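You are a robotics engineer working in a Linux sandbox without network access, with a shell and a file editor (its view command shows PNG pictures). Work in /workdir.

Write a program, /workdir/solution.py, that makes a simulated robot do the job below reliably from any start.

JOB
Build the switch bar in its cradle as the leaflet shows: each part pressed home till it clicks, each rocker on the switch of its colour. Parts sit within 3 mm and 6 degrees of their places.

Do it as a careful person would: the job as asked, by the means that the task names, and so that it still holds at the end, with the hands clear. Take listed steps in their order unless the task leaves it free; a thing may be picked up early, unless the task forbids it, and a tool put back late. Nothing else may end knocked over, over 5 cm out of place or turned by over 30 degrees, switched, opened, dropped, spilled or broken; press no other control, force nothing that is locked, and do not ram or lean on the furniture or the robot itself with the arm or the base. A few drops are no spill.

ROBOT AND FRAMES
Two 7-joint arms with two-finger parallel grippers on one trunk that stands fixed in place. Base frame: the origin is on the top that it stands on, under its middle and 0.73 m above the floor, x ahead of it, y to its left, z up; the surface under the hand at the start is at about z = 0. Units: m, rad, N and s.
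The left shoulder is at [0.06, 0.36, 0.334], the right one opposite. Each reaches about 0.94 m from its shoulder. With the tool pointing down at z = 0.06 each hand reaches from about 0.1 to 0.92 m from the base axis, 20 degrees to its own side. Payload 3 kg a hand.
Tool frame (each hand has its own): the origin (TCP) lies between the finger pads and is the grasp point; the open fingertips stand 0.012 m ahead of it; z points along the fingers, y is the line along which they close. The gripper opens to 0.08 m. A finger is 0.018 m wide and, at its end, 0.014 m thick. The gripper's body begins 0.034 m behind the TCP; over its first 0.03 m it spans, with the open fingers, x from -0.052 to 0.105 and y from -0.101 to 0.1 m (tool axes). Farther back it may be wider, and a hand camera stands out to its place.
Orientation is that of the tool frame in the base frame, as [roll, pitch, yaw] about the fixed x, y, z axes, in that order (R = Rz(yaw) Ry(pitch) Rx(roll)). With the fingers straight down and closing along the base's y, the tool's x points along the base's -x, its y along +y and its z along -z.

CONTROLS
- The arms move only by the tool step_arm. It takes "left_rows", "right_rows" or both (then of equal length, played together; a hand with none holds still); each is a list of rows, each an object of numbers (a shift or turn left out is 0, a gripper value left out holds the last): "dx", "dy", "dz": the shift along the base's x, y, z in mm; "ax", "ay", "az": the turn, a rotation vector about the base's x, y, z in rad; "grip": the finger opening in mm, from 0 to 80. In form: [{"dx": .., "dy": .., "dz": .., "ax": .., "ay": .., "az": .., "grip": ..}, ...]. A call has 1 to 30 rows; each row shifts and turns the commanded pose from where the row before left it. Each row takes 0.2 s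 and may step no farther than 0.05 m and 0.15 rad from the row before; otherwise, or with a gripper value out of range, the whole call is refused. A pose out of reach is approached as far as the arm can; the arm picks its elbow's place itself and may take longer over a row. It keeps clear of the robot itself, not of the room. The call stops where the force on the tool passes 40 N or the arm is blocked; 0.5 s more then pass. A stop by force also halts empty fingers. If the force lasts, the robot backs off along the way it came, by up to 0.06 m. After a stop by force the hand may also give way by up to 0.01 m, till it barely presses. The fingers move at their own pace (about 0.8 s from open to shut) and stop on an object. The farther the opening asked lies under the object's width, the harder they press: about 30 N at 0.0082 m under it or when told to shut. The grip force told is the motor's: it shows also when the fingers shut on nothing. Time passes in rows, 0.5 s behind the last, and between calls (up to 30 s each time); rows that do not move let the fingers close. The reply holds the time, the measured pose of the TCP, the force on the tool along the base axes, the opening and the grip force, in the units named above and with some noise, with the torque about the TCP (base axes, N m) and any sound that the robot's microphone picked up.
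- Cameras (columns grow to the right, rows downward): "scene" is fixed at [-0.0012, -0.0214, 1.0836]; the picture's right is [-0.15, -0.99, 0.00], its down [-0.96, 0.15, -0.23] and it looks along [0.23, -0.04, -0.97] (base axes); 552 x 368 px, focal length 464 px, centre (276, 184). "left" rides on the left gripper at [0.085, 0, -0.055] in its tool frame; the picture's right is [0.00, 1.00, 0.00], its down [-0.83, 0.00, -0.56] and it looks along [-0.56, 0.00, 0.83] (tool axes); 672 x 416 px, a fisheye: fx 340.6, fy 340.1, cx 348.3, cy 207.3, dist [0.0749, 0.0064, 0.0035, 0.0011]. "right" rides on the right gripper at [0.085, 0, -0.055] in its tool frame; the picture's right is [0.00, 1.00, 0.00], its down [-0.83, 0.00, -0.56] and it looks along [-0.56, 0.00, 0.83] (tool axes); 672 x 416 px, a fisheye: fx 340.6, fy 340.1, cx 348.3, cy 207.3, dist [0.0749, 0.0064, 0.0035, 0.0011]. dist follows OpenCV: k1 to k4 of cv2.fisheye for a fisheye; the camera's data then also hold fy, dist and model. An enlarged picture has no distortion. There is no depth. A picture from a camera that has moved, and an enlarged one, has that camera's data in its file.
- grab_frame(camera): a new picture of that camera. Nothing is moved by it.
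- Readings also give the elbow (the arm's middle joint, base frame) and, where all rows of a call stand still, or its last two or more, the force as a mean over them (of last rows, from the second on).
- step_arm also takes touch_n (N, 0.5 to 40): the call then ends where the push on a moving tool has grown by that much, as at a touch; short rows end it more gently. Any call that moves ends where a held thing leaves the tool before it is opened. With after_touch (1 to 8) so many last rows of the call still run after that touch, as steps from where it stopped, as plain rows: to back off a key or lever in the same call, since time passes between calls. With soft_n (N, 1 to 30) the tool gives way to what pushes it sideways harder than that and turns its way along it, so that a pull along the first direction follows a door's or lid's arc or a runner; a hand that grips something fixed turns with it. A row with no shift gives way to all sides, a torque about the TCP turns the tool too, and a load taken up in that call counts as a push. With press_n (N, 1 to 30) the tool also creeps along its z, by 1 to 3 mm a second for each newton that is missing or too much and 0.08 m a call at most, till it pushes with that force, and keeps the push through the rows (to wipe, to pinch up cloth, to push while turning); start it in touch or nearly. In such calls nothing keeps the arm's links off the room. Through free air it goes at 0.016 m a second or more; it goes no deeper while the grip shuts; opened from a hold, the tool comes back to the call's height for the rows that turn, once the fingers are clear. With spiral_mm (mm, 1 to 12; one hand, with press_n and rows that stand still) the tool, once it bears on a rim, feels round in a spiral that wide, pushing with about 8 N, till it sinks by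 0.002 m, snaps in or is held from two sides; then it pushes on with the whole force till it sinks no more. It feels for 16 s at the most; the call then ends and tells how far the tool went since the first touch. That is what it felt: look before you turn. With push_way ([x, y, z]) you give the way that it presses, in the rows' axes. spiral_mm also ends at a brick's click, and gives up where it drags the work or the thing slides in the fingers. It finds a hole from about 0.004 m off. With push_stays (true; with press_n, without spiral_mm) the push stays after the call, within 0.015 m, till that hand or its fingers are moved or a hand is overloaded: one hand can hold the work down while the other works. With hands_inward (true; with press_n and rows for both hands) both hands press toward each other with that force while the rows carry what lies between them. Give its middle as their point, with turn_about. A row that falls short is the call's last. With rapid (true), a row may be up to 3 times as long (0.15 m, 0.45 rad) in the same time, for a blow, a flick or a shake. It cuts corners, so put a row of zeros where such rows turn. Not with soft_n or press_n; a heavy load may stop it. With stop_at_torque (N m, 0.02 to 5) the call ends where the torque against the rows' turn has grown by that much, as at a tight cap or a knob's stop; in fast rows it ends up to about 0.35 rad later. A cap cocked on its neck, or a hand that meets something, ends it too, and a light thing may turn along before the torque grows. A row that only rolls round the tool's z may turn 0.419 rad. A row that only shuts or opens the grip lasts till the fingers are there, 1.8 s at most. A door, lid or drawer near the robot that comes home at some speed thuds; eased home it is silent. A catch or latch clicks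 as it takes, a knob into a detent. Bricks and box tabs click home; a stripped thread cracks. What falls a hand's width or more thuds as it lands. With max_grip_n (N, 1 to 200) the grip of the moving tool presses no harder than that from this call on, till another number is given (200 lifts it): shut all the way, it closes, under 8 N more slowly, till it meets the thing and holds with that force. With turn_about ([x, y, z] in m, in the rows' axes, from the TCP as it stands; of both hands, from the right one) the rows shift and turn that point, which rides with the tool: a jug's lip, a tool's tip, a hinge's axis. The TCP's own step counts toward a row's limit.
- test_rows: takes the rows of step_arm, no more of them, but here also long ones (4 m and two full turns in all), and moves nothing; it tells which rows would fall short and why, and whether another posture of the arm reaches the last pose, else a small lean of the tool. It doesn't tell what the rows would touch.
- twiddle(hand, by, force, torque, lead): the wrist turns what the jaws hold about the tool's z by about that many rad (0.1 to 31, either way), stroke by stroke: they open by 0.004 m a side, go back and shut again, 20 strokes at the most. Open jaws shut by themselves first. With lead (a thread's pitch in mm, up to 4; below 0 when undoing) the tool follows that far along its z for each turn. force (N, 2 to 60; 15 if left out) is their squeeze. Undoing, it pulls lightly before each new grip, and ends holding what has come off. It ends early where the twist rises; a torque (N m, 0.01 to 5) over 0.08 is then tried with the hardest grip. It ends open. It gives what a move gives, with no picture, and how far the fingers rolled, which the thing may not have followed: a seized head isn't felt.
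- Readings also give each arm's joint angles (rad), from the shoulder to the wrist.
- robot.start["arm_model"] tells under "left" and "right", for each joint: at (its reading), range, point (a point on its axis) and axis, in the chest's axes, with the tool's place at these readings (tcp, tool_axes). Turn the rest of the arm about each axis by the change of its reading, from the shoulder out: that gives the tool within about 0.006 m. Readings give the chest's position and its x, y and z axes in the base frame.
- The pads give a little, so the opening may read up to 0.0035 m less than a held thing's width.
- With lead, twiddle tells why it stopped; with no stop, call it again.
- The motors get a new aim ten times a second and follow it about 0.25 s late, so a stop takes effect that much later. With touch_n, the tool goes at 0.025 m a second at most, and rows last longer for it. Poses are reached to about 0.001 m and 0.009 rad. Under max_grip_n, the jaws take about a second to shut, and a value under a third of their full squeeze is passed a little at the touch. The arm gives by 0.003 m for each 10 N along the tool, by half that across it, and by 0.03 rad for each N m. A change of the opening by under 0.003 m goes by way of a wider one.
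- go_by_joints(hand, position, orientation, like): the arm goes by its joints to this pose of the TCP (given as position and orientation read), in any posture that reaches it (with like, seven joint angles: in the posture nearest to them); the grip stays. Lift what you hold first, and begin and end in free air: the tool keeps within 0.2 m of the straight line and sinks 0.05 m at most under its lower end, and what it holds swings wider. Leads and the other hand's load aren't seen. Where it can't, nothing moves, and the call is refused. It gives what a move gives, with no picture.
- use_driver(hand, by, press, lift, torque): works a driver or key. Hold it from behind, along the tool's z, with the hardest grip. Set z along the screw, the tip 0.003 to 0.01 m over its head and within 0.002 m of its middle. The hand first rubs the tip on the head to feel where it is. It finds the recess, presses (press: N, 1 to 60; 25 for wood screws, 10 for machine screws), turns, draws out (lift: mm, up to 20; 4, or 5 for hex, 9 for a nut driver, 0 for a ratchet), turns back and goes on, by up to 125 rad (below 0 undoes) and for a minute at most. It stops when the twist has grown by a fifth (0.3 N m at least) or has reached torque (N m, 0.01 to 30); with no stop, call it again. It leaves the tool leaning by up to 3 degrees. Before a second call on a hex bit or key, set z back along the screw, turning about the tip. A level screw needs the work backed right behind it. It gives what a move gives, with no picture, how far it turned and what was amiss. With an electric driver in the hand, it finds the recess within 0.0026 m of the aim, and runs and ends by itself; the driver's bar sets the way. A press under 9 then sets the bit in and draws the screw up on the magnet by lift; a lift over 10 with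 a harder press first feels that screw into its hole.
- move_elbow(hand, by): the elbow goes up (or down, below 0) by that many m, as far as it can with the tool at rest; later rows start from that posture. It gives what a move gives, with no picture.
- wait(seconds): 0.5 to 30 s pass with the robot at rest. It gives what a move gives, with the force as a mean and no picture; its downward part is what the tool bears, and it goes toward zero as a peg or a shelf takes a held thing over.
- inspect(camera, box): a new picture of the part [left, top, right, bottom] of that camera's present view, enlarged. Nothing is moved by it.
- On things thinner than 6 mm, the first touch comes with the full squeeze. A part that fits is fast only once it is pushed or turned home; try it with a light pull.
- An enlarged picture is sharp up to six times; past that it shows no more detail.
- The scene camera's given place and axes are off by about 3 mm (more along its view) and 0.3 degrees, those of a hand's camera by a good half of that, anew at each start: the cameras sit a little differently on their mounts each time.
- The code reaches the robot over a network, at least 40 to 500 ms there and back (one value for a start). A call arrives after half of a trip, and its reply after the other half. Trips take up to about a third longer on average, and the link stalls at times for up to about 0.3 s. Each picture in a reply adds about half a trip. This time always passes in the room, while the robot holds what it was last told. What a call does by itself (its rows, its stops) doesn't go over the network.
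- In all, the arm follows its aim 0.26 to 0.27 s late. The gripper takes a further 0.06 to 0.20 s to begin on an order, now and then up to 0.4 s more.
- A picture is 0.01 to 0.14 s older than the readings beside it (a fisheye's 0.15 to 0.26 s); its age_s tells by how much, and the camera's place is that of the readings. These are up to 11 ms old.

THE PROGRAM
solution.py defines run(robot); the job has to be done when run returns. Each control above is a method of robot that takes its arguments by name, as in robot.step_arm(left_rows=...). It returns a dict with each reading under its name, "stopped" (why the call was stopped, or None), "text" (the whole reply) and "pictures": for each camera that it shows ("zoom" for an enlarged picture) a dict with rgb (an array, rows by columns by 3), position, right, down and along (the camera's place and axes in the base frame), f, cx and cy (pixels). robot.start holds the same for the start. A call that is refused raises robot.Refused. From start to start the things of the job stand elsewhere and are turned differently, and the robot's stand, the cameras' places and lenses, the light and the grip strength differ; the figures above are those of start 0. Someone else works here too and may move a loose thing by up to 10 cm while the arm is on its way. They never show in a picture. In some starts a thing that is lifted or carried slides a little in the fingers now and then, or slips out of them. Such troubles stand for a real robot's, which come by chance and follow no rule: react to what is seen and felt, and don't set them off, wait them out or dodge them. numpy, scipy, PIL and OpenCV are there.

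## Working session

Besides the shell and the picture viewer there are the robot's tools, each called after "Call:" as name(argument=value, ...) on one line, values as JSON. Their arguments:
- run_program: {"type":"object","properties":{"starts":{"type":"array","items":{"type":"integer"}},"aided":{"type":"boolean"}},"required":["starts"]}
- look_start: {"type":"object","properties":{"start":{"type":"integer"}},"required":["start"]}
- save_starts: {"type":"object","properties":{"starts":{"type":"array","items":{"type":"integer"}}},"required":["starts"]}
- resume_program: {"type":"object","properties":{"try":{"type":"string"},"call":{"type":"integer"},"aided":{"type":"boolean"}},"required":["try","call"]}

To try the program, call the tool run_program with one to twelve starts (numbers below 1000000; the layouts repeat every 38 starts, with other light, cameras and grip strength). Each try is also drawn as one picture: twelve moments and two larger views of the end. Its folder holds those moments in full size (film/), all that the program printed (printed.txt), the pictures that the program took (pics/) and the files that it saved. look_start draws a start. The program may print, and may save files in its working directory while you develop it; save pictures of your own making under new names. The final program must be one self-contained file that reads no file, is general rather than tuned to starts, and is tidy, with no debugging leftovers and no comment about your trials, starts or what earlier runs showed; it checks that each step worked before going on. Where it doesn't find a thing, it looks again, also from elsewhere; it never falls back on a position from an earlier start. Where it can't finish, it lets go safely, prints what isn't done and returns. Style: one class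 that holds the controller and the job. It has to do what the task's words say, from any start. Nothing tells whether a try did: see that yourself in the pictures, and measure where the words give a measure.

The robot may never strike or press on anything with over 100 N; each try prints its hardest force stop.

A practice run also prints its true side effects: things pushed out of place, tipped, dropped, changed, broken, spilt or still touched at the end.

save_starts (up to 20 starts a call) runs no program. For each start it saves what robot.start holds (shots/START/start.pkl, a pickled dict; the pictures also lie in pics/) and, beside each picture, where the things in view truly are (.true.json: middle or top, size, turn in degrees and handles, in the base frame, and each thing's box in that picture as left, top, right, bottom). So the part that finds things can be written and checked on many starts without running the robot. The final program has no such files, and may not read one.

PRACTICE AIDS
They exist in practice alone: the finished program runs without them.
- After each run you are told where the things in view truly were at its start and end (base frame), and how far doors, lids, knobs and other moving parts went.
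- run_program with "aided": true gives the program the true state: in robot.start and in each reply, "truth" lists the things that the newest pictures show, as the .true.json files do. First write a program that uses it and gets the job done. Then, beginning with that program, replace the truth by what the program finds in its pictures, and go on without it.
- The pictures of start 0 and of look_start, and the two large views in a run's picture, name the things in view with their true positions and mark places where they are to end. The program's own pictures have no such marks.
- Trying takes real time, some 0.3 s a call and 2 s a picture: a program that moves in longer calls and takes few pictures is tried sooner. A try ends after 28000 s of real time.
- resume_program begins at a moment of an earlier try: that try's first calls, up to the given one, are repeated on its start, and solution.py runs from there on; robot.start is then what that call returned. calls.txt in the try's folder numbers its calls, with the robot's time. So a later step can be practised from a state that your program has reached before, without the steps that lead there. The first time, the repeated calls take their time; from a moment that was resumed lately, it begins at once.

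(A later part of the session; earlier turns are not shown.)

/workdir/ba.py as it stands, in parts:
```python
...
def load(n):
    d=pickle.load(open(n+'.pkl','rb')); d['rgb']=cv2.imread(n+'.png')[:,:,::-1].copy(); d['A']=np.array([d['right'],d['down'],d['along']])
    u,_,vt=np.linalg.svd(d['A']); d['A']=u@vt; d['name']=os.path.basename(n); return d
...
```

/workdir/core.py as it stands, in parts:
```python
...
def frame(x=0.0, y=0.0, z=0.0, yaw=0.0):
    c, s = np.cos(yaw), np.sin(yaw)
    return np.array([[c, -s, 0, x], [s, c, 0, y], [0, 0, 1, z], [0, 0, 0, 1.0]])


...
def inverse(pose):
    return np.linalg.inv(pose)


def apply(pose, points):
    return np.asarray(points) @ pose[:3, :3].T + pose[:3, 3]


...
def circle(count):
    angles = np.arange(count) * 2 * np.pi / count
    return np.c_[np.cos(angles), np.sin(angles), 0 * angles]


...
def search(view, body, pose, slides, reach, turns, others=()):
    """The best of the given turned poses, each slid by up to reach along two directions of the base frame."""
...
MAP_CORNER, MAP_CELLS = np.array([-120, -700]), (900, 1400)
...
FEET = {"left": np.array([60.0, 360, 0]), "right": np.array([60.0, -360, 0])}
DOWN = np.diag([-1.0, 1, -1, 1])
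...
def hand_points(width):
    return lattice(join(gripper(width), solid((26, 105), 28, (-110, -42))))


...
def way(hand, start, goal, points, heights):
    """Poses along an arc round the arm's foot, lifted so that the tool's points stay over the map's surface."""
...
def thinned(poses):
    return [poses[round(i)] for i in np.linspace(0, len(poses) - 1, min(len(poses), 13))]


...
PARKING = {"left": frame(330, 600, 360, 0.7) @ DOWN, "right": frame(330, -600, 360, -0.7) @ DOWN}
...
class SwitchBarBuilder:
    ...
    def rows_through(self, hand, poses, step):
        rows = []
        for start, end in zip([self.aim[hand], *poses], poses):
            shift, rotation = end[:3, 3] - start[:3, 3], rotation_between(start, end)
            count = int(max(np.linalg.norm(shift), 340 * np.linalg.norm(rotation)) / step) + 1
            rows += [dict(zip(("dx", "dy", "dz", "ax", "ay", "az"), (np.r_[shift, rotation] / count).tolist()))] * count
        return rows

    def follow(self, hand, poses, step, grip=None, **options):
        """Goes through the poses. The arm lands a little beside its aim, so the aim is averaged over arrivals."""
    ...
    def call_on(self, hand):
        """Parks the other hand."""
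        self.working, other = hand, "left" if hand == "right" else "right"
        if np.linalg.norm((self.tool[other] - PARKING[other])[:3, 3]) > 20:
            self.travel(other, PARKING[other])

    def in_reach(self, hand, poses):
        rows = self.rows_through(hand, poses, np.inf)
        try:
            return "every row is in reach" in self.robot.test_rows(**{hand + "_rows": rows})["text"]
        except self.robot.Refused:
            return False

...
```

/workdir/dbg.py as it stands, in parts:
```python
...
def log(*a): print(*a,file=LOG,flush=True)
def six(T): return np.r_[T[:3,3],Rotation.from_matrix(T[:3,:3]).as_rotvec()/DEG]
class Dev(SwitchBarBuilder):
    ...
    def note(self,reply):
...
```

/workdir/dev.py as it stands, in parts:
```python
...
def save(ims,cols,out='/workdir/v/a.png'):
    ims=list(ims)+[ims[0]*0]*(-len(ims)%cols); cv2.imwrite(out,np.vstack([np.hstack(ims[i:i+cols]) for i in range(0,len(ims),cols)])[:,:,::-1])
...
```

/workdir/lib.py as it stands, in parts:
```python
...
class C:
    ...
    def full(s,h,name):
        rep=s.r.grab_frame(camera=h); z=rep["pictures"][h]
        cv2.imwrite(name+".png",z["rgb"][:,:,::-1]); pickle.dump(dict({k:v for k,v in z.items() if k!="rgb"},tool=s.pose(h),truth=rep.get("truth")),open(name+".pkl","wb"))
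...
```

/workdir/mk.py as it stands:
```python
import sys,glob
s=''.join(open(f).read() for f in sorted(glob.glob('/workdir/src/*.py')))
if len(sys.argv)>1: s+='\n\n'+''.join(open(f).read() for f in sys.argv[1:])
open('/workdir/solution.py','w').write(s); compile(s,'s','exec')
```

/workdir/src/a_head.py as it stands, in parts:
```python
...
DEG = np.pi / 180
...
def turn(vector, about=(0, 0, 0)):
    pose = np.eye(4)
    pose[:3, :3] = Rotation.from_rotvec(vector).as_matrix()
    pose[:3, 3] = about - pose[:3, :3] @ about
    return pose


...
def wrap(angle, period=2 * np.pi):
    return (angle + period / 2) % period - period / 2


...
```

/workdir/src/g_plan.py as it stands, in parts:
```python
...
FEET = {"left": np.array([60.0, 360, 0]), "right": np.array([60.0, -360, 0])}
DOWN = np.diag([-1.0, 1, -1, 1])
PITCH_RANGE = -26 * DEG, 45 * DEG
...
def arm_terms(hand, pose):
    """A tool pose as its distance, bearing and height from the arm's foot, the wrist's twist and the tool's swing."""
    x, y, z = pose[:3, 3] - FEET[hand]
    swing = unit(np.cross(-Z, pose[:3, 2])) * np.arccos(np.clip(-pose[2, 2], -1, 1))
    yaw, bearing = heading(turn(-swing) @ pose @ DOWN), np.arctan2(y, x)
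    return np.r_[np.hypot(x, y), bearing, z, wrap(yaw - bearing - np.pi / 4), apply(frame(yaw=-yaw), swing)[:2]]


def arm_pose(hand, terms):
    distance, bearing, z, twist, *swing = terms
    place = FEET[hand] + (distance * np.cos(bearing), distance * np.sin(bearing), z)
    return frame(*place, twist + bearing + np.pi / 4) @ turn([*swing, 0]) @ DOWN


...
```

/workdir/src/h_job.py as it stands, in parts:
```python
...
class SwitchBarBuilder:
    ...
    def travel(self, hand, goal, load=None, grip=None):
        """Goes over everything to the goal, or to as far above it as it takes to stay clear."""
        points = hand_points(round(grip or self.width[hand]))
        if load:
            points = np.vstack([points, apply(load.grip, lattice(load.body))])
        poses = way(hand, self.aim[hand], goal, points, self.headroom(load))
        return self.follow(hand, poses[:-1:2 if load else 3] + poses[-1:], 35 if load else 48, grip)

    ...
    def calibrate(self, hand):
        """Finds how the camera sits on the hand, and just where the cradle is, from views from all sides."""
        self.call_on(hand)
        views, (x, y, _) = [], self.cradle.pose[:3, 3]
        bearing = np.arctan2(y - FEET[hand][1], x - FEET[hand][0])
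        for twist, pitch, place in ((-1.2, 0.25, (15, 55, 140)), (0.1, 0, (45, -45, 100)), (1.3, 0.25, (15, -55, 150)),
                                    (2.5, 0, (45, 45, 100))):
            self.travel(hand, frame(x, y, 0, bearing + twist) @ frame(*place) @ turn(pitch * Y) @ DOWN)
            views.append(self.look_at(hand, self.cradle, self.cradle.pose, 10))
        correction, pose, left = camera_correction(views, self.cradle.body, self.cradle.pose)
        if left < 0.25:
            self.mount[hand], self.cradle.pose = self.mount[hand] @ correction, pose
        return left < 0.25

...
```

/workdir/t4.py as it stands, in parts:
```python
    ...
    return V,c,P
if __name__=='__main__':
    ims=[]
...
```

View /workdir/v/a.png

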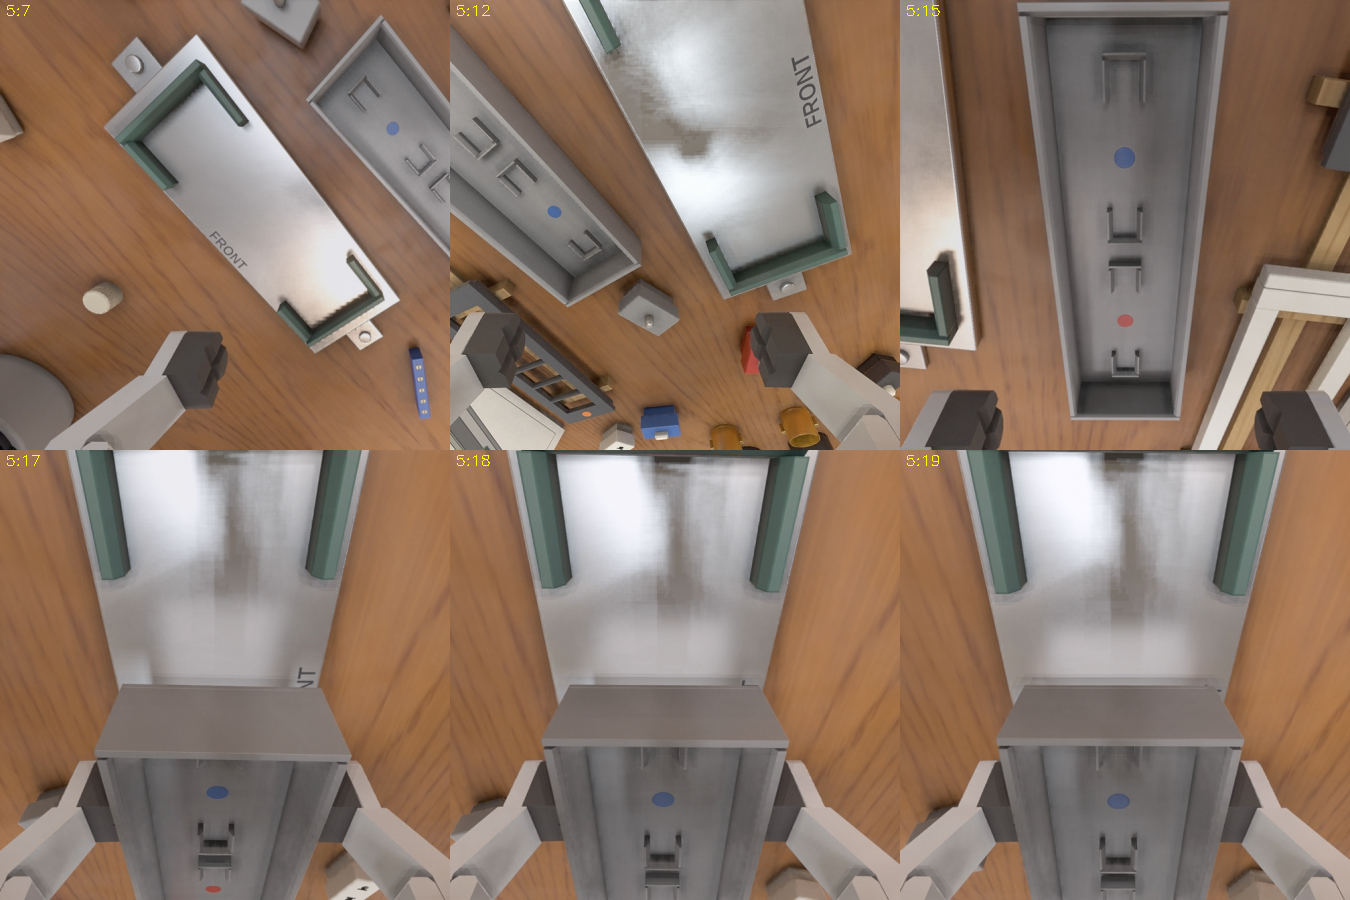

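```bash
cd /workdir && grep -h -B2 "out of reach" runs/026_start{6,14,20}/log.txt | grep -v "EVENT\|^--" | sed 's/out of reach, approached as far as the arm can//' | cut -c1-170 | head -60; python - <<'E'
import pickle,numpy as np
np.set_printoptions(suppress=True,precision=4,linewidth=200)
s=pickle.load(open('shots/0/start.pkl','rb'))
m=s['arm_model']
for h in m:
    print(h,type(m[h]))
    if isinstance(m[h],dict):
        for k,v in m[h].items():
            if k=='joints':
                for j in v: print('  ',j)
            else: print(' ',k,v)
    else: print(m[h])
print([k for k in s])
E
```

```text
 bar v29 [-0.56, 0.73, -0.16] 0.79
== grid t 256.7
   ! 263.9 ['right hand : row 11 (row 11: joint 6, 7 at its end (1 is at the shoulder); short by 0.01 m and 0.035 rad)']
 bar v33 [0.2, 0.61, 0.17] 0.76
== pilot t 312.4
   ! 316.6 ['right hand : row 2 (row 2: joint 6, 7 at its end (1 is at the shoulder); short by 0.011 m and 0.035 rad)']
 bar v38 [-0.42, 0.36, 0.24] 0.75
== red switch t 374.4
   ! 378.5 ['right hand : row 2 (row 2: joint 6, 7 at its end (1 is at the shoulder); short by 0.02 m and 0.07 rad)']
 bar v42 [-0.47, -0.15, 0.32] 0.81
== blue switch t 433.5
   ! 438.8 ['right hand : row 2 (row 2: joint 6, 7 at its end (1 is at the shoulder); short by 0.011 m and 0.052 rad)']
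 bar v46 [-0.4, -0.39, 0.21] 0.77
== dimmer t 489.6
   ! 500.7 ['right hand : row 2 (row 2: joint 6, 7 at its end (1 is at the shoulder); short by 0.018 m and 0.07 rad)']
 bar v50 [-0.31, 0.46, 0.07] 0.75
== first outlet t 548.4
   ! 564.1 ['right hand : row 6 (row 6: joint 6, 7 at its end (1 is at the shoulder); short by 0.012 m and 0.035 rad)']
   ! 568.2 ['right hand : row 2 (row 2: joint 6, 7 at its end (1 is at the shoulder); short by 0.011 m and 0.035 rad)']
   ! 572.3 ['right hand : row 2 (row 2: joint 6, 7 at its end (1 is at the shoulder); short by 0.011 m and 0.035 rad)']
   ! 576.4 ['right hand : row 2 (row 2: joint 6, 7 at its end (1 is at the shoulder); short by 0.012 m and 0.035 rad)']
   ! 580.5 ['right hand : row 2 (row 2: joint 6, 7 at its end (1 is at the shoulder); short by 0.012 m and 0.035 rad)']
   ! 586.4 ['right hand : row 2 (row 2: joint 6, 7 at its end (1 is at the shoulder); short by 0.012 m and 0.035 rad)']
 bar v54 [-0.2, 0.46, 0.23] 0.80
== second outlet t 634.4
   ! 638.3 ['right hand : row 2 (row 2: joint 6, 7 at its end (1 is at the shoulder); short by 0.012 m and 0.035 rad)']
   ! 642.4 ['right hand : row 2 (row 2: joint 6, 7 at its end (1 is at the shoulder); short by 0.012 m and 0.035 rad)']
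   ! 646.5 ['right hand : row 2 (row 2: joint 6, 7 at its end (1 is at the shoulder); short by 0.011 m and 0.035 rad)']
   ! 650.6 ['right hand : row 2 (row 2: joint 6, 7 at its end (1 is at the shoulder); short by 0.013 m and 0.035 rad)']
 bar v58 [0.56, -0.26, 0.27] 0.77
== face plate t 697.7
   ! 702.0 ['right hand : row 2 (row 2: joint 6, 7 at its end (1 is at the shoulder); short by 0.011 m and 0.035 rad)']
   ! 705.2 ['right hand : row 2 (row 2: joint 6, 7 at its end (1 is at the shoulder); short by 0.012 m and 0.052 rad)']
   ! 708.2 ['right hand : row 2 (row 2: joint 6, 7 at its end (1 is at the shoulder); short by 0.011 m and 0.052 rad)']
   ! 711.4 ['right hand : row 2 (row 2: joint 6, 7 at its end (1 is at the shoulder); short by 0.017 m and 0.07 rad)']
 bar v70 [0.58, 1.08, 0.29] 0.78
== blue rocker t 907.5
   ! 911.6 ['right hand : row 3 (row 3: joint 6, 7 at its end (1 is at the shoulder); short by 0.044 m and 0.14 rad)']
   ! 914.7 ['right hand : row 2 (row 2: joint 6, 7 at its end (1 is at the shoulder); short by 0.013 m and 0.035 rad)']
   ! 917.7 ['right hand : row 2 (row 2: joint 6, 7 at its end (1 is at the shoulder); short by 0.033 m and 0.105 rad)']
   ! 921.1 ['right hand : row 3 (row 3: joint 6, 7 at its end (1 is at the shoulder); short by 0.024 m and 0.07 rad)']
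   ! 924.2 ['right hand : row 2 (row 2: joint 6, 7 at its end (1 is at the shoulder); short by 0.012 m and 0.035 rad)']
   ! 927.3 ['right hand : row 2 (row 2: joint 6, 7 at its end (1 is at the shoulder); short by 0.011 m and 0.035 rad)']
   ! 931.4 ['right hand : row 2 (row 2: joint 6, 7 at its end (1 is at the shoulder); short by 0.011 m and 0.035 rad)']
   ! 934.4 ['right hand : row 2 (row 2: joint 6, 7 at its end (1 is at the shoulder); short by 0.012 m and 0.035 rad)']
   ! 937.6 ['right hand : row 2 (row 2: joint 6, 7 at its end (1 is at the shoulder); short by 0.012 m and 0.035 rad)']
    {'press_n': 13} 4 True [-0.1  0.2 -0.3 -0.2  0.2 -0.1] F [-1.8, 0.1, 13.6] click
 home True
   ! 1036.2 ['right hand : row 2 (row 2: joint 6, 7 at its end (1 is at the shoulder); short by 0.014 m and 0.017 rad)']
 bar v78 [0.21, 1.2, 0.14] 0.73
   ! 1044.2 ['right hand : row 3 (row 3: joint 6, 7 at its end (1 is at the shoulder); short by 0.023 m and 0.087 rad)']
    {'press_n': 13} 4 True [-0.   0.5 -0.2  0.1  0.3 -0.4] F [-1.2, 3.7, 11.9] click
 home True
   ! 594.9 ['left hand : row 2 (row 2: the arm would meet the other arm; short by 0.011 m and 0.0 rad)']
 take True w 35.4 [-0.5  0.4  0.8  0.2  0.1 -0.4]
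 grip v48 [ 1.5  0.2 -0.8 -0.2 -0.1  0. ] bias [-0.5  0.   0.1  0.   1.7  0. ]
   ! 513.4 ['left hand : row 16 (row 16: joint 1, 7 at its end (1 is at the shoulder); short by 0.014 m and 0.087 rad)']
left <class 'dict'>
  at [0.14678, -0.09896, 0.08657, 2.14379, 0.0096, 1.09624, 0.22864]
  range [[-2.86234, 2.86234], [-1.72788, 1.72788], [-2.86234, 2.86234], [0.10472, 3.03687], [-2.86234, 2.86234], [-0.57596, 3.12414], [-3.64774, 2.07694]]
  point [[0.06, 0.36, 0.0], [0.06, 0.36, 0.0], [0.0291, 0.3646, 0.3145], [0.109, 0.3455, 0.3226], [0.4782, 0.2588, 0.2206], [0.4782, 0.2588, 0.2206], [0.5639, 0.2389, 0.1136]]
  axis [[0.0, 0.0, -1.0], [0.1463, 0.9892, 0.0], [0.0977, -0.0144, -0.9951], [0.2309, 0.973, 0.0085], [-0.8664, 0.2016, 0.4569], [0.2266, 0.974, 0.0], [-0.0001, 0.0, 1.0]]
  slides [False, False, False, False, False, False, False]
  tcp [0.564, 0.2389, 0.0136]
  tool_axes [[-1.0, -0.0001, -0.0001], [-0.0001, 1.0, 0.0], [0.0001, 0.0, -1.0]]
right <class 'dict'>
  at [0.2426, -0.18815, 0.10594, 2.35724, 0.02391, 0.9718, 0.33318]
  range [[-2.86234, 2.86234], [-1.72788, 1.72788], [-2.86234, 2.86234], [0.10472, 3.03687], [-2.86234, 2.86234], [-0.57596, 3.12414], [-3.64774, 2.07694]]
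  point [[0.06, -0.36, 0.0], [0.06, -0.36, 0.0], [0.0026, -0.3742, 0.3105], [0.0787, -0.3464, 0.3258], [0.4217, -0.2256, 0.1774], [0.4217, -0.2256, 0.1774], [0.5049, -0.1968, 0.0704]]
  axis [[0.0, 0.0, 1.0], [-0.2403, 0.9707, 0.0], [-0.1816, -0.045, 0.9823], [-0.3398, 0.9403, -0.0198], [0.7805, 0.2701, -0.5638], [-0.3271, 0.945, 0.0], [0.0, 0.0, -1.0]]
  slides [False, False, False, False, False, False, False]
  tcp [0.5049, -0.1968, -0.0296]
  tool_axes [[-1.0, 0.0, 0.0], [0.0, 1.0, 0.0], [0.0, 0.0, -1.0]]
['stopped', 'text', 'time_s', 'left_position', 'left_orientation', 'left_wrist_force', 'left_wrist_torque', 'left_width', 'left_finger_force', 'left_joint angles', 'left_elbow', 'right_position', 'right_orientation', 'right_wrist_force', 'right_wrist_torque', 'right_width', 'right_finger_force', 'right_joint angles', 'right_elbow', 'chest position', 'chest axes', 'pictures', 'arm_model']
```

```bash
cd /workdir && cat > e1.py <<'E'
def run(robot):
    j=Dev(robot); j.clutter*=0; j.limit=1e9
    def q(h): return np.round(j.reply[h+'_joint angles'],2).tolist()
    def gj(h,P,like=None):
        t=j.t
        try: r=j.note(robot.go_by_joints(hand=h,position=(P[:3,3]/1000).tolist(),orientation=Rotation.from_matrix(P[:3,:3]).as_euler('xyz').tolist(),**({'like':like} if like else {}))); j.aim[h]=j.tool[h]; log('gj',h,'dt %.1f'%(j.t-t),six(inverse(P)@j.tool[h]),q(h))
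        except robot.Refused as e: log('refused',e)
    for h in FEET:
        j.call_on(h); b=np.arctan2(-FEET[h][1],235)
        for sgn in (1,-1):
            gj(h,frame(295,0,200,b)@DOWN,[.5,0,0,2.2,0,1,0])
            for k in range(1,9):
                ok=j.follow(h,[frame(295,0,200,b+sgn*k*.5)@DOWN],48); log(h,sgn*k*.5,ok,q(h))
                if not ok: break
        gj(h,frame(295,0,200,b)@DOWN,[.5,0,0,2.2,0,1,0])
        gj(h,PARKING[h],[0,0,0,2.2,0,1,0]); log(q(h))
    for h,p in (('left',(204,-340)),('right',(204,-340)),('left',(163,296)),('right',(163,296))):
        for yaw in (0,1.5,3):
            P=frame(*p,14,yaw)@DOWN; rows=j.rows_through(h,thinned(way(h,j.aim[h],P,hand_points(20),np.zeros(MAP_CELLS))),np.inf)
            try: log(h,p,yaw,robot.test_rows(**{h+'_rows':rows})['text'])
            except robot.Refused as e: log('refused',e)
E
python mk.py dbg.py e1.py
```

```text
(no output)
```

Call:
run_program(starts=[9], aided=true)

```text
start 9: the program ran to its end; ended at 97 s after 50 calls; force stops 0; side effects: none; picture: runs/027_start9/film.png
truly, at the start (base frame, m): grey back box middle [0.401, -0.187, 0.013], turned -89.0 degrees; red terminal strip middle [0.127, -0.094, 0.008], turned -131.0 degrees; blue terminal strip middle [0.173, -0.199, 0.008], turned 133.0 degrees; black grid middle [0.49, 0.0, 0.015], turned -90.0 degrees; black pilot module middle [0.402, 0.007, 0.014], turned 59.0 degrees; red switch module middle [0.111, 0.006, 0.013], turned -49.0 degrees; blue switch module middle [0.47, 0.123, 0.013], turned 55.0 degrees; grey dimmer module middle [0.464, 0.233, 0.014], turned -155.0 degrees; white outlet module middle [0.387, 0.144, 0.011], turned 54.0 degrees; white outlet module middle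 [0.393, -0.06, 0.011], turned -42.0 degrees; white face plate middle [0.49, -0.22, 0.015], turned -90.0 degrees; orange lens middle [0.204, -0.34, 0.007], turned 71.0 degrees; red rocker middle [0.329, -0.322, 0.006], turned 139.0 degrees; blue rocker middle [0.191, -0.053, 0.006], turned 100.0 degrees; cream dimmer knob middle [0.473, -0.413, 0.008], turned 85.0 degrees; switch bar leaflet middle [0.644, -0.089, 0.133], turned -89.0 degrees
truly, at the end (base frame, m): grey back box middle [0.401, -0.187, 0.013], turned -89.0 degrees; red terminal strip middle [0.127, -0.094, 0.008], turned -131.0 degrees; blue terminal strip middle [0.173, -0.199, 0.008], turned 133.0 degrees; black grid middle [0.49, 0.0, 0.015], turned -90.0 degrees; black pilot module middle [0.402, 0.007, 0.014], turned 59.0 degrees; red switch module middle [0.111, 0.006, 0.013], turned -49.0 degrees; blue switch module middle [0.47, 0.123, 0.013], turned 55.0 degrees; grey dimmer module middle [0.464, 0.233, 0.014], turned -155.0 degrees; white outlet module middle [0.387, 0.144, 0.011], turned 54.0 degrees; white outlet module middle [0.393, -0.06, 0.011], turned -42.0 degrees; white face plate middle [0.49, -0.22, 0.015], turned -90.0 degrees; orange lens middle [0.204, -0.34, 0.007], turned 71.0 degrees; red rocker middle [0.329, -0.322, 0.006], turned 139.0 degrees; blue rocker middle [0.191, -0.053, 0.006], turned 100.0 degrees; cream dimmer knob middle [0.473, -0.413, 0.008], turned 85.0 degrees; yellow bulb middle [0.435, 0.51, 0.041], turned -90.0 degrees
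```

```bash
cd /workdir && cut -c1-520 runs/027_start9/log.txt
```

```text
gj left dt 2.3 [ 0.5 -0.6 -0.3 -0.  -0.3  0.2] [0.86, -0.14, 0.13, 2.61, 0.03, 0.66, -0.03]
left 0.5 True [0.81, -0.13, 0.18, 2.6, 0.04, 0.67, 0.47]
left 1.0 True [0.77, -0.14, 0.23, 2.61, 0.05, 0.66, 0.96]
left 1.5 True [0.72, -0.14, 0.27, 2.61, 0.07, 0.67, 1.45]
left 2.0 True [0.67, -0.14, 0.32, 2.61, 0.08, 0.66, 1.95]
left 2.5 True [-0.26, -0.42, 1.29, 2.58, 0.59, 0.78, 2.07]
   ! 18.1 ["left hand out of reach, approached as far as the arm can: row 4 (row 4: the arm would meet the robot's body; short by 0.0 m and 0.122 rad)"]
  ## EVENT reach
left 3.0 False [-0.48, -1.06, 1.43, 2.5, 1.15, 1.25, 2.07]
gj left dt 4.0 [-0.3  0.3  0.1  0.   0.   0.1] [0.86, -0.13, 0.13, 2.61, 0.03, 0.66, -0.02]
left -0.5 True [0.89, -0.13, 0.1, 2.61, 0.02, 0.66, -0.52]
left -1.0 True [0.92, -0.13, 0.07, 2.61, 0.02, 0.67, -1.01]
left -1.5 True [0.96, -0.13, 0.04, 2.61, 0.01, 0.67, -1.51]
left -2.0 True [0.98, -0.13, 0.01, 2.61, 0.0, 0.67, -2.0]
left -2.5 True [1.02, -0.13, -0.02, 2.61, -0.0, 0.66, -2.5]
left -3.0 True [1.04, -0.13, -0.05, 2.61, -0.01, 0.66, -2.99]
left -3.5 True [1.08, -0.13, -0.09, 2.61, -0.02, 0.66, -3.49]
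left -4.0 True [2.17, -0.35, -1.22, 2.59, -0.49, 0.74, -3.64]
gj left dt 6.0 [-0.4 -0.3  0.3  0.1 -0.  -0.1] [0.95, -0.13, 0.04, 2.61, 0.02, 0.66, -0.01]
gj left dt 3.5 [ 0.3 -0.   0.  -0.1 -0.1 -0.2] [-0.59, -0.61, -0.12, 2.58, -0.08, 1.17, 0.04]
[-0.59, -0.61, -0.12, 2.58, -0.08, 1.17, 0.04]
gj right dt 3.3 [ 0.1  0.2  0.1 -0.  -0.1 -0.1] [0.88, -0.13, 0.11, 2.61, 0.02, 0.66, -0.02]
right 0.5 True [0.91, -0.13, 0.08, 2.61, 0.02, 0.67, -0.51]
right 1.0 True [0.94, -0.13, 0.05, 2.61, 0.01, 0.67, -1.0]
right 1.5 True [0.97, -0.13, 0.02, 2.61, 0.0, 0.66, -1.51]
right 2.0 True [1.0, -0.13, -0.01, 2.61, -0.0, 0.67, -2.0]
right 2.5 True [1.03, -0.13, -0.04, 2.61, -0.01, 0.66, -2.49]
right 3.0 True [1.06, -0.13, -0.07, 2.61, -0.02, 0.66, -2.99]
right 3.5 True [1.09, -0.13, -0.1, 2.61, -0.02, 0.66, -3.49]
right 4.0 True [2.18, -0.35, -1.23, 2.59, -0.5, 0.74, -3.64]
gj right dt 6.0 [-0.6  0.3  0.1 -0.   0.  -0.1] [0.88, -0.13, 0.12, 2.61, 0.02, 0.67, -0.02]
right -0.5 True [0.83, -0.13, 0.16, 2.61, 0.03, 0.67, 0.48]
right -1.0 True [0.78, -0.13, 0.21, 2.61, 0.04, 0.67, 0.97]
right -1.5 True [0.74, -0.14, 0.26, 2.61, 0.06, 0.66, 1.46]
right -2.0 True [0.69, -0.14, 0.31, 2.61, 0.06, 0.66, 1.96]
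right -2.5 True [-0.26, -0.42, 1.29, 2.58, 0.58, 0.78, 2.08]
   ! 83.9 ["right hand out of reach, approached as far as the arm can: row 4 (row 4: the arm would meet the robot's body; short by 0.0 m and 0.122 rad)"]
  ## EVENT reach
right -3.0 False [-0.47, -1.06, 1.43, 2.51, 1.15, 1.24, 2.07]
gj right dt 4.0 [ 0.1  0.1 -0.2 -0.2  0.1 -0.1] [0.87, -0.13, 0.13, 2.61, 0.03, 0.67, -0.03]
gj right dt 3.5 [ 0.  -0.6 -0.3  0.  -0.1 -0. ] [-0.59, -0.61, -0.12, 2.58, -0.08, 1.17, 0.04]
[-0.59, -0.61, -0.12, 2.58, -0.08, 1.17, 0.04]
left (204, -340) 0 left hand would fall short: row 13 (row 13: the arm would meet the robot's body; short by 0.073 m and 0.035 rad; no clear posture reaches the last pose from here)
left (204, -340) 1.5 left hand would fall short: row 12, 13 (row 12: the arm would meet the other arm; short by 0.033 m and 0.017 rad; no clear posture reaches the last pose from here)
left (204, -340) 3 left hand would fall short: row 13 (row 13: the arm would meet the robot's body; short by 0.014 m and 0.035 rad; no clear posture reaches the last pose from here; it does with the tool turned by [-0.157, 0.209, 0.0] rad about the base axes)
right (204, -340) 0 right hand would fall short: row 8, 9, 10, 11, 12, 13 (row 8: joint 2, 4 at its end (1 is at the shoulder); short by 0.025 m and 0.035 rad; no clear posture reaches the last pose from here)
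right (204, -340) 1.5 right hand would fall short: row 8, 9, 10, 11, 12, 13 (row 8: joint 2, 4 at its end (1 is at the shoulder); short by 0.025 m and 0.122 rad; no clear posture reaches the last pose from here)
right (204, -340) 3 right hand would fall short: row 8, 9, 10, 11, 12, 13 (row 8: joint 2, 4 at its end (1 is at the shoulder); short by 0.026 m and 0.209 rad; no clear posture reaches the last pose from here; it does with the tool turned by [-0.157, 0.209, 0.0] rad about the base axes)
left (163, 296) 0 left hand would fall short: row 7, 8, 9, 10, 11, 12, 13 (row 7: the arm would meet the robot's body; short by 0.037 m and 0.052 rad; no clear posture reaches the last pose from here)
left (163, 296) 1.5 left hand would fall short: row 7, 8, 9, 10, 11, 12, 13 (row 7: the arm would meet the robot's body; short by 0.037 m and 0.052 rad; no clear posture reaches the last pose from here)
left (163, 296) 3 left hand would fall short: row 7, 8, 9, 10, 11, 12, 13 (row 7: the arm would meet the robot's body; short by 0.036 m and 0.157 rad; no clear posture reaches the last pose from here)
right (163, 296) 0 right hand would fall short: row 13 (row 13: the arm would meet the robot's body; short by 0.081 m and 0.035 rad; no clear posture reaches the last pose from here)
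right (163, 296) 1.5 right hand would fall short: row 13 (row 13: the arm would meet the robot's body; short by 0.083 m and 0.122 rad; no clear posture reaches the last pose from here)
right (163, 296) 3 right hand would fall short: row 13 (row 13: the arm would meet the robot's body; short by 0.039 m and 0.105 rad; no clear posture reaches the last pose from here)
```

```bash
cd /workdir && cat > sub.py <<'E'
def sub(f,a,b):
    f=f if '/' in f or f.endswith('.py') else {'a':'src/a_head.py','b':'src/b_shapes.py','c':'src/c_parts.py','d':'src/d_fit.py','e':'src/e_colour.py','f':'src/f_map.py','g':'src/g_plan.py','h':'src/h_job.py'}[f]
    s=open(f).read(); assert s.count(a)==1,(f,a,s.count(a)); open(f,'w').write(s.replace(a,b))
def between(f,a,b,new):
    f=f if '/' in f or f.endswith('.py') else {'a':'src/a_head.py','b':'src/b_shapes.py','c':'src/c_parts.py','d':'src/d_fit.py','e':'src/e_colour.py','f':'src/f_map.py','g':'src/g_plan.py','h':'src/h_job.py'}[f]
    s=open(f).read(); i=s.index(a); j=s.index(b,i+1) if b else len(s); open(f,'w').write(s[:i]+new+s[j:])
E
python - <<'E'
from sub import *
sub('g','DOWN = np.diag','EASY_TWIST = {"left": -np.pi / 4, "right": np.pi / 4}\nDOWN = np.diag')
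sub('g','wrap(yaw - bearing - np.pi / 4)','wrap(yaw - bearing - EASY_TWIST[hand])')
sub('g','twist + bearing + np.pi / 4)','twist + bearing + EASY_TWIST[hand])')
sub('h','''((-1.2, 0.25, (15, 55, 140)), (0.1, 0, (45, -45, 100)), (1.3, 0.25, (15, -55, 150)),
                                    (2.5, 0, (45, 45, 100))):''','''((-2.0, 0.25, (15, 55, 140)), (-0.7, 0, (45, -45, 100)), (0.5, 0.25, (15, -55, 150)),
                                    (1.8, 0, (45, 45, 100))):''')
sub('h','bearing = np.arctan2(y - FEET[hand][1], x - FEET[hand][0])','bearing = np.arctan2(y - FEET[hand][1], x - FEET[hand][0]) + EASY_TWIST[hand]')
E
cat > e1.py <<'E'
def run(robot):
    j=Dev(robot); j.clutter*=0; j.limit=1e9; out=[]; rng=np.random.default_rng()
    for h in FEET: j.travel(h,PARKING[h])
    log(j.reply['text'])
    t0=time.time()
    while time.time()-t0<420:
        h=rng.choice(['left','right']); k=rng.integers(3)
        if k<2:
            a=rng.uniform(-.7,1.7); r=rng.uniform(100,250); p=np.array([60+r*np.cos(a),-360+r*np.sin(a)])*(1,1 if k else -1)
        else:
            a=rng.uniform(-1.2,1.2); r=rng.uniform(60,190); p=np.array([r*np.cos(a),r*np.sin(a)])
        pitch=rng.choice([0,0,16,-16,26,-26,45,45,60]); yaw=rng.uniform(-np.pi,np.pi)
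        if pitch and rng.random()<.7: yaw=(a if k else -a)+(0 if pitch>0 else np.pi)+rng.normal()*.6
        P=frame(*p,18,yaw)@turn(Y*pitch*DEG)@DOWN
        rows=j.rows_through(h,thinned(way(h,j.aim[h],frame(z=45)@P,hand_points(40),np.zeros(MAP_CELLS)))+[P],np.inf)
        try: out.append((h,k,P,pitch,len(rows),robot.test_rows(**{h+'_rows':rows})['text']))
        except robot.Refused as e: log('refused',e)
    pickle.dump(out,open('reach.pkl','wb')); print(len(out))
E
python mk.py dbg.py e1.py
```

```text
(no output)
```

Call:
run_program(starts=[9,13,36], aided=true)

```text
start 9: the program ran to its end; ended at 181 s after 376 calls; force stops 0; side effects: none; picture: runs/028_start9/film.png
truly, at the start (base frame, m): grey back box middle [0.401, -0.187, 0.013], turned -89.0 degrees; red terminal strip middle [0.127, -0.094, 0.008], turned -131.0 degrees; blue terminal strip middle [0.173, -0.199, 0.008], turned 133.0 degrees; black grid middle [0.49, 0.0, 0.015], turned -90.0 degrees; black pilot module middle [0.402, 0.007, 0.014], turned 59.0 degrees; red switch module middle [0.111, 0.006, 0.013], turned -49.0 degrees; blue switch module middle [0.47, 0.123, 0.013], turned 55.0 degrees; grey dimmer module middle [0.464, 0.233, 0.014], turned -155.0 degrees; white outlet module middle [0.387, 0.144, 0.011], turned 54.0 degrees; white outlet module middle [0.393, -0.06, 0.011], turned -42.0 degrees; white face plate middle [0.49, -0.22, 0.015], turned -90.0 degrees; orange lens middle [0.204, -0.34, 0.007], turned 71.0 degrees; red rocker middle [0.329, -0.322, 0.006], turned 139.0 degrees; blue rocker middle [0.191, -0.053, 0.006], turned 100.0 degrees; cream dimmer knob middle [0.473, -0.413, 0.008], turned 85.0 degrees; switch bar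 leaflet middle [0.644, -0.089, 0.133], turned -89.0 degrees
truly, at the end (base frame, m): grey back box middle [0.401, -0.187, 0.013], turned -89.0 degrees; red terminal strip middle [0.127, -0.094, 0.008], turned -131.0 degrees; blue terminal strip middle [0.173, -0.199, 0.008], turned 133.0 degrees; black grid middle [0.49, 0.0, 0.015], turned -90.0 degrees; black pilot module middle [0.402, 0.007, 0.014], turned 59.0 degrees; red switch module middle [0.111, 0.006, 0.013], turned -49.0 degrees; blue switch module middle [0.47, 0.123, 0.013], turned 55.0 degrees; grey dimmer module middle [0.464, 0.233, 0.014], turned -155.0 degrees; white outlet module middle [0.387, 0.144, 0.011], turned 54.0 degrees; white outlet module middle [0.393, -0.06, 0.011], turned -42.0 degrees; white face plate middle [0.49, -0.22, 0.015], turned -90.0 degrees; orange lens middle [0.204, -0.34, 0.007], turned 71.0 degrees; red rocker middle [0.329, -0.322, 0.006], turned 139.0 degrees; blue rocker middle [0.191, -0.053, 0.006], turned 100.0 degrees; cream dimmer knob middle [0.473, -0.413, 0.008], turned 85.0 degrees; yellow bulb middle [0.435, 0.51, 0.041], turned -90.0 degrees
373

start 13: the program ran to its end; ended at 81 s after 454 calls; force stops 0; side effects: none; picture: runs/028_start13/film.png
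truly, at the start (base frame, m): grey back box middle [0.397, 0.053, 0.013], turned -87.0 degrees; red terminal strip middle [0.485, -0.24, 0.008], turned 11.0 degrees; blue terminal strip middle [0.157, 0.101, 0.008], turned 171.0 degrees; black grid middle [0.492, 0.161, 0.015], turned -90.0 degrees; black pilot module middle [0.232, 0.049, 0.014], turned 171.0 degrees; red switch module middle [0.147, 0.005, 0.013], turned 160.0 degrees; blue switch module middle [0.515, 0.313, 0.013], turned 43.0 degrees; grey dimmer module middle [0.418, 0.245, 0.014], turned 86.0 degrees; white outlet module middle [0.163, 0.296, 0.011], turned -135.0 degrees; white outlet module middle [0.367, 0.174, 0.011], turned 94.0 degrees; white face plate middle [0.493, -0.059, 0.015], turned -90.0 degrees; orange lens middle [0.227, -0.271, 0.007], turned -159.0 degrees; red rocker middle [0.205, -0.019, 0.006], turned 55.0 degrees; blue rocker middle [0.212, -0.192, 0.006], turned 62.0 degrees; cream dimmer knob middle [0.389, -0.168, 0.008], turned 85.0 degrees; switch bar leaflet middle [0.645, -0.061, 0.133], turned -91.0 degrees
truly, at the end (base frame, m): grey back box middle [0.397, 0.053, 0.013], turned -87.0 degrees; red terminal strip middle [0.485, -0.24, 0.008], turned 11.0 degrees; blue terminal strip middle [0.157, 0.101, 0.008], turned 171.0 degrees; black grid middle [0.492, 0.161, 0.015], turned -90.0 degrees; black pilot module middle [0.232, 0.049, 0.014], turned 171.0 degrees; blue switch module middle [0.515, 0.313, 0.013], turned 43.0 degrees; grey dimmer module middle [0.418, 0.245, 0.014], turned 86.0 degrees; white outlet module middle [0.163, 0.296, 0.011], turned -135.0 degrees; white outlet module middle [0.367, 0.174, 0.011], turned 94.0 degrees; white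 face plate middle [0.493, -0.059, 0.015], turned -90.0 degrees; orange lens middle [0.227, -0.271, 0.007], turned -159.0 degrees; red rocker middle [0.205, -0.019, 0.006], turned 55.0 degrees; blue rocker middle [0.212, -0.192, 0.006], turned 62.0 degrees; cream dimmer knob middle [0.389, -0.168, 0.008], turned 85.0 degrees; yellow bulb middle [0.435, 0.66, 0.041], turned -90.0 degrees; wooden lamp base middle [0.305, 0.62, 0.017], turned -90.0 degrees
451

start 36: the program ran to its end; ended at 123 s after 420 calls; force stops 0; side effects: none; picture: runs/028_start36/film.png
truly, at the start (base frame, m): grey back box middle [0.35, 0.13, 0.013], turned 92.0 degrees; red terminal strip middle [0.229, -0.107, 0.008], turned -79.0 degrees; blue terminal strip middle [0.349, -0.017, 0.008], turned 25.0 degrees; black grid middle [0.44, 0.2, 0.015], turned -90.0 degrees; black pilot module middle [0.072, 0.24, 0.014], turned -50.0 degrees; red switch module middle [0.229, 0.312, 0.013], turned -15.0 degrees; blue switch module middle [0.206, 0.244, 0.013], turned -8.0 degrees; grey dimmer module middle [0.153, 0.288, 0.014], turned -84.0 degrees; white outlet module middle [0.542, 0.246, 0.011], turned 12.0 degrees; white outlet module middle [0.123, 0.131, 0.011], turned -169.0 degrees; white face plate middle [0.44, -0.02, 0.015], turned -90.0 degrees; orange lens middle [0.154, 0.028, 0.007], turned -159.0 degrees; red rocker middle [0.276, -0.185, 0.006], turned 142.0 degrees; blue rocker middle [0.073, 0.035, 0.006], turned -65.0 degrees; cream dimmer knob middle [0.367, -0.238, 0.008], turned -166.0 degrees; switch bar leaflet middle [0.594, -0.018, 0.133], turned -91.0 degrees
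truly, at the end (base frame, m): grey back box middle [0.35, 0.13, 0.013], turned 92.0 degrees; red terminal strip middle [0.229, -0.107, 0.008], turned -79.0 degrees; blue terminal strip middle [0.349, -0.017, 0.008], turned 25.0 degrees; black grid middle [0.44, 0.2, 0.015], turned -90.0 degrees; black pilot module middle [0.072, 0.24, 0.014], turned -50.0 degrees; red switch module middle [0.229, 0.312, 0.013], turned -15.0 degrees; blue switch module middle [0.206, 0.244, 0.013], turned -8.0 degrees; grey dimmer module middle [0.153, 0.288, 0.014], turned -84.0 degrees; white outlet module middle [0.542, 0.246, 0.011], turned 12.0 degrees; white outlet module middle [0.123, 0.131, 0.011], turned -169.0 degrees; white face plate middle [0.44, -0.02, 0.015], turned -90.0 degrees; orange lens middle [0.154, 0.028, 0.007], turned -159.0 degrees; red rocker middle [0.276, -0.185, 0.006], turned 142.0 degrees; blue rocker middle [0.073, 0.035, 0.006], turned -65.0 degrees; cream dimmer knob middle [0.367, -0.238, 0.008], turned -166.0 degrees; yellow bulb middle [0.385, 0.71, 0.041], turned -90.0 degrees
417
```

```bash
cd /workdir && cat > t8.py <<'E'
from dev import *
import re,collections
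D=[x for f in glob.glob('runs/028_*/reach.pkl') for x in pickle.load(open(f,'rb'))]
def cls(t):
    if 'every row' in t: return 'ok'
    m=re.search(r'\(row \d+: ([^;(]*)',t).group(1).strip()
    return ('NO ' if 'no clear posture' in t else 'alt ')+m
rows=[]
for h,k,P,pitch,n,t in D:
    own=(k==0 and h=='right') or (k==1 and h=='left'); reg='mast' if k==2 else 'own' if own else 'other'
    c=np.zeros(3) if k==2 else FEET['right' if k==0 else 'left']
    rows.append(Record(h=str(h),reg=reg,P=P,pitch=pitch,cls=cls(t),t=t,c=c,r=np.linalg.norm(P[:2,3]-c[:2]),n=n))
def span(h,P):
    d=FEET[h]+334*Z-apply(P,-207*Z); a=d@P[:3,2]; return np.hypot(a,np.linalg.norm(d-a*P[:3,2])-88)
if __name__=='__main__':
  for reg in('own','other','mast'):
    print(reg,collections.Counter(r.cls for r in rows if r.reg==reg).most_common(9))
  print([r.t for r in rows if r.cls.startswith('alt')][:3])
  im=np.full((900,1500,3),255,np.uint8); HP=hand_points(80)
  for i,reg in enumerate(('own','other','mast')):
    for r in rows:
        if r.reg!=reg: continue
        col=(0,160,0) if r.cls=='ok' else (0,0,255) if r.cls.startswith('alt') else (255,0,0) if 'joint' not in r.cls else (200,0,200)
        w=apply(r.P,HP)-r.c; gap=np.hypot(w[:,0],w[:,1]).min(); s=span(r.h,r.P)
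        cv2.circle(im,(int(i*500+20+gap*2),int(440-(s-100)*.55)),2,col,-1)
        p=(r.P[:2,3]-r.c[:2])*(1,-1 if (r.c[1]>0 or (r.reg=='mast' and r.h=='left')) else 1); cv2.circle(im,(int(i*500+290-p[1]*1.1),int(840-p[0]*1.4)),2,col,-1)
    for g in range(0,240,20): cv2.putText(im,str(g),(i*500+14+g*2,455),0,.35,(0,0,0))
    for g in range(100,900,100): cv2.putText(im,str(g),(i*500,int(440-(g-100)*.55)),0,.35,(0,0,0))
    cv2.circle(im,(i*500+290,840),5,(0,0,0))
  save([im],1)
E
python t8.py
```

```text
own [('ok', 158), ("NO the arm would meet the robot's body", 110), ('NO the arm would meet the other arm', 79), ('NO the arm is stretched', 75), ("alt the arm would meet the robot's body", 11), ('NO joint 5 at its end', 2), ('alt joint 2, 5 at its end', 1)]
other [('ok', 139), ("NO the arm would meet the robot's body", 121), ('NO joint 2, 4 at its end', 49), ("alt the arm would meet the robot's body", 33), ('alt joint 2, 4 at its end', 29), ('alt joint 4, 7 at its end', 11), ('alt joint 4 at its end', 8), ('NO joint 4 at its end', 3), ('NO joint 4, 7 at its end', 3)]
mast [('ok', 218), ("NO the arm would meet the robot's body", 112), ("alt the arm would meet the robot's body", 22), ('alt joint 4 at its end', 17), ('NO the arm would meet the other arm', 11), ('alt joint 2, 4 at its end', 10), ('alt the arm would meet the other arm', 9), ('alt joint 4, 7 at its end', 2), ('NO joint 2, 4 at its end', 2)]
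['right hand would fall short: row 10, 11, 12, 13, 14 (row 10: joint 2, 4 at its end (1 is at the shoulder); short by 0.035 m and 0.297 rad; another posture of the arm reaches the last pose)', 'right hand would fall short: row 10, 11, 12, 13, 14 (row 10: joint 2, 4 at its end (1 is at the shoulder); short by 0.012 m and 0.087 rad; another posture of the arm reaches the last pose)', 'right hand would fall short: row 12, 13, 14 (row 12: joint 5 at its end (1 is at the shoulder); short by 0.034 m and 0.244 rad; another posture of the arm reaches the last pose)']
```

View /workdir/v/a.png

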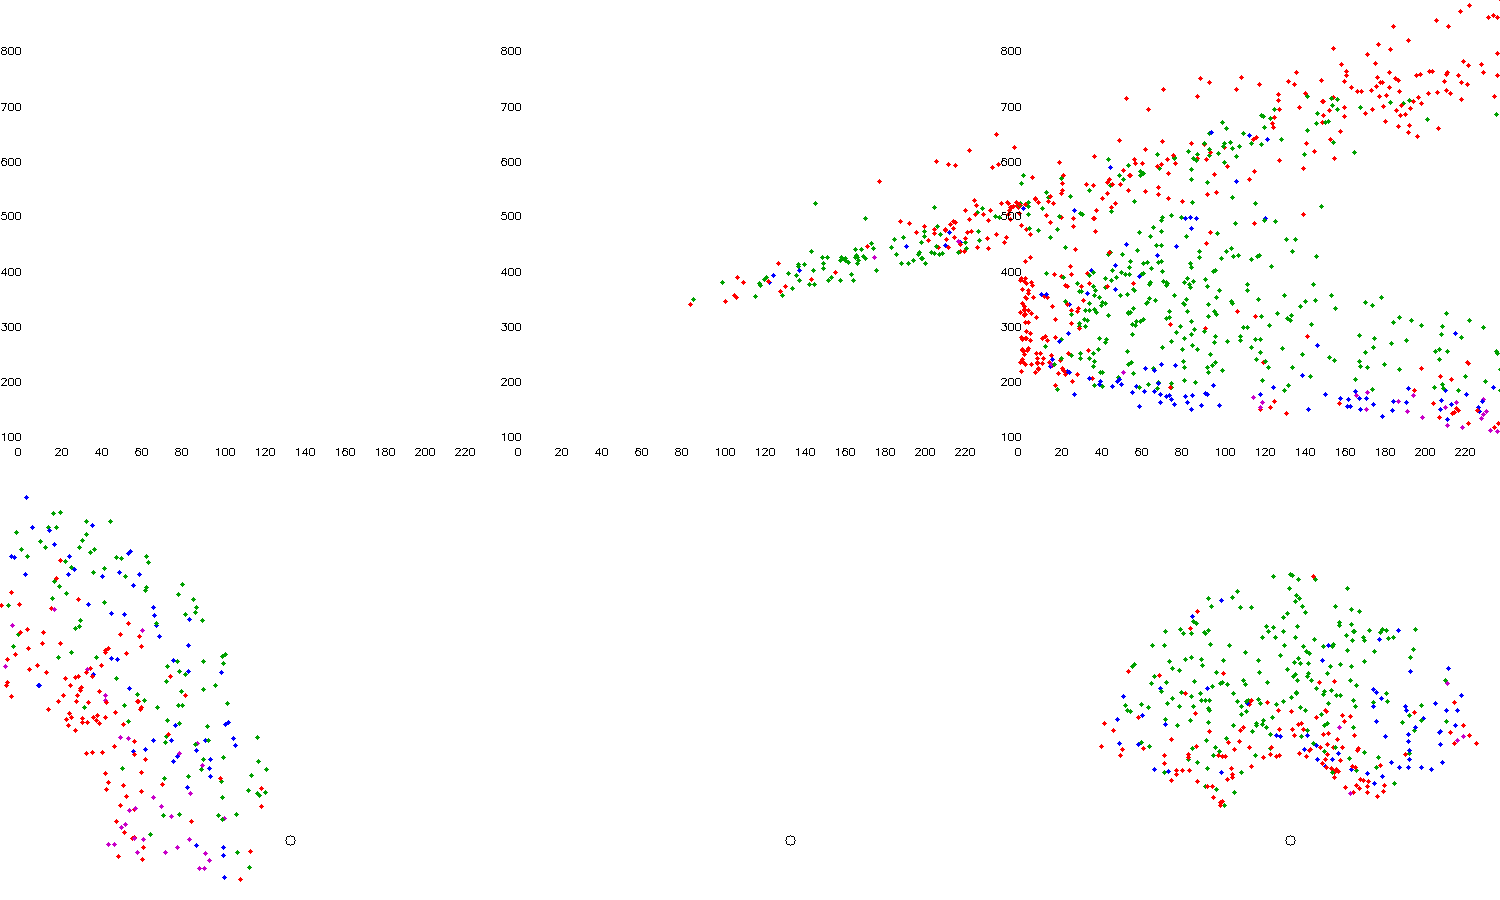

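```bash
cd /workdir && sed -i "s/own=(k==0 and h=='right') or (k==1 and h=='left')/own=(k==1 and h=='right') or (k==0 and h=='left')/; s/FEET\['right' if k==0 else 'left'\]/FEET['right' if k==1 else 'left']/" t8.py && python t8.py | head -3
```

```text
own [('ok', 139), ("NO the arm would meet the robot's body", 121), ('NO joint 2, 4 at its end', 49), ("alt the arm would meet the robot's body", 33), ('alt joint 2, 4 at its end', 29), ('alt joint 4, 7 at its end', 11), ('alt joint 4 at its end', 8), ('NO joint 4 at its end', 3), ('NO joint 4, 7 at its end', 3)]
other [('ok', 158), ("NO the arm would meet the robot's body", 110), ('NO the arm would meet the other arm', 79), ('NO the arm is stretched', 75), ("alt the arm would meet the robot's body", 11), ('NO joint 5 at its end', 2), ('alt joint 2, 5 at its end', 1)]
mast [('ok', 218), ("NO the arm would meet the robot's body", 112), ("alt the arm would meet the robot's body", 22), ('alt joint 4 at its end', 17), ('NO the arm would meet the other arm', 11), ('alt joint 2, 4 at its end', 10), ('alt the arm would meet the other arm', 9), ('alt joint 4, 7 at its end', 2), ('NO joint 2, 4 at its end', 2)]
```

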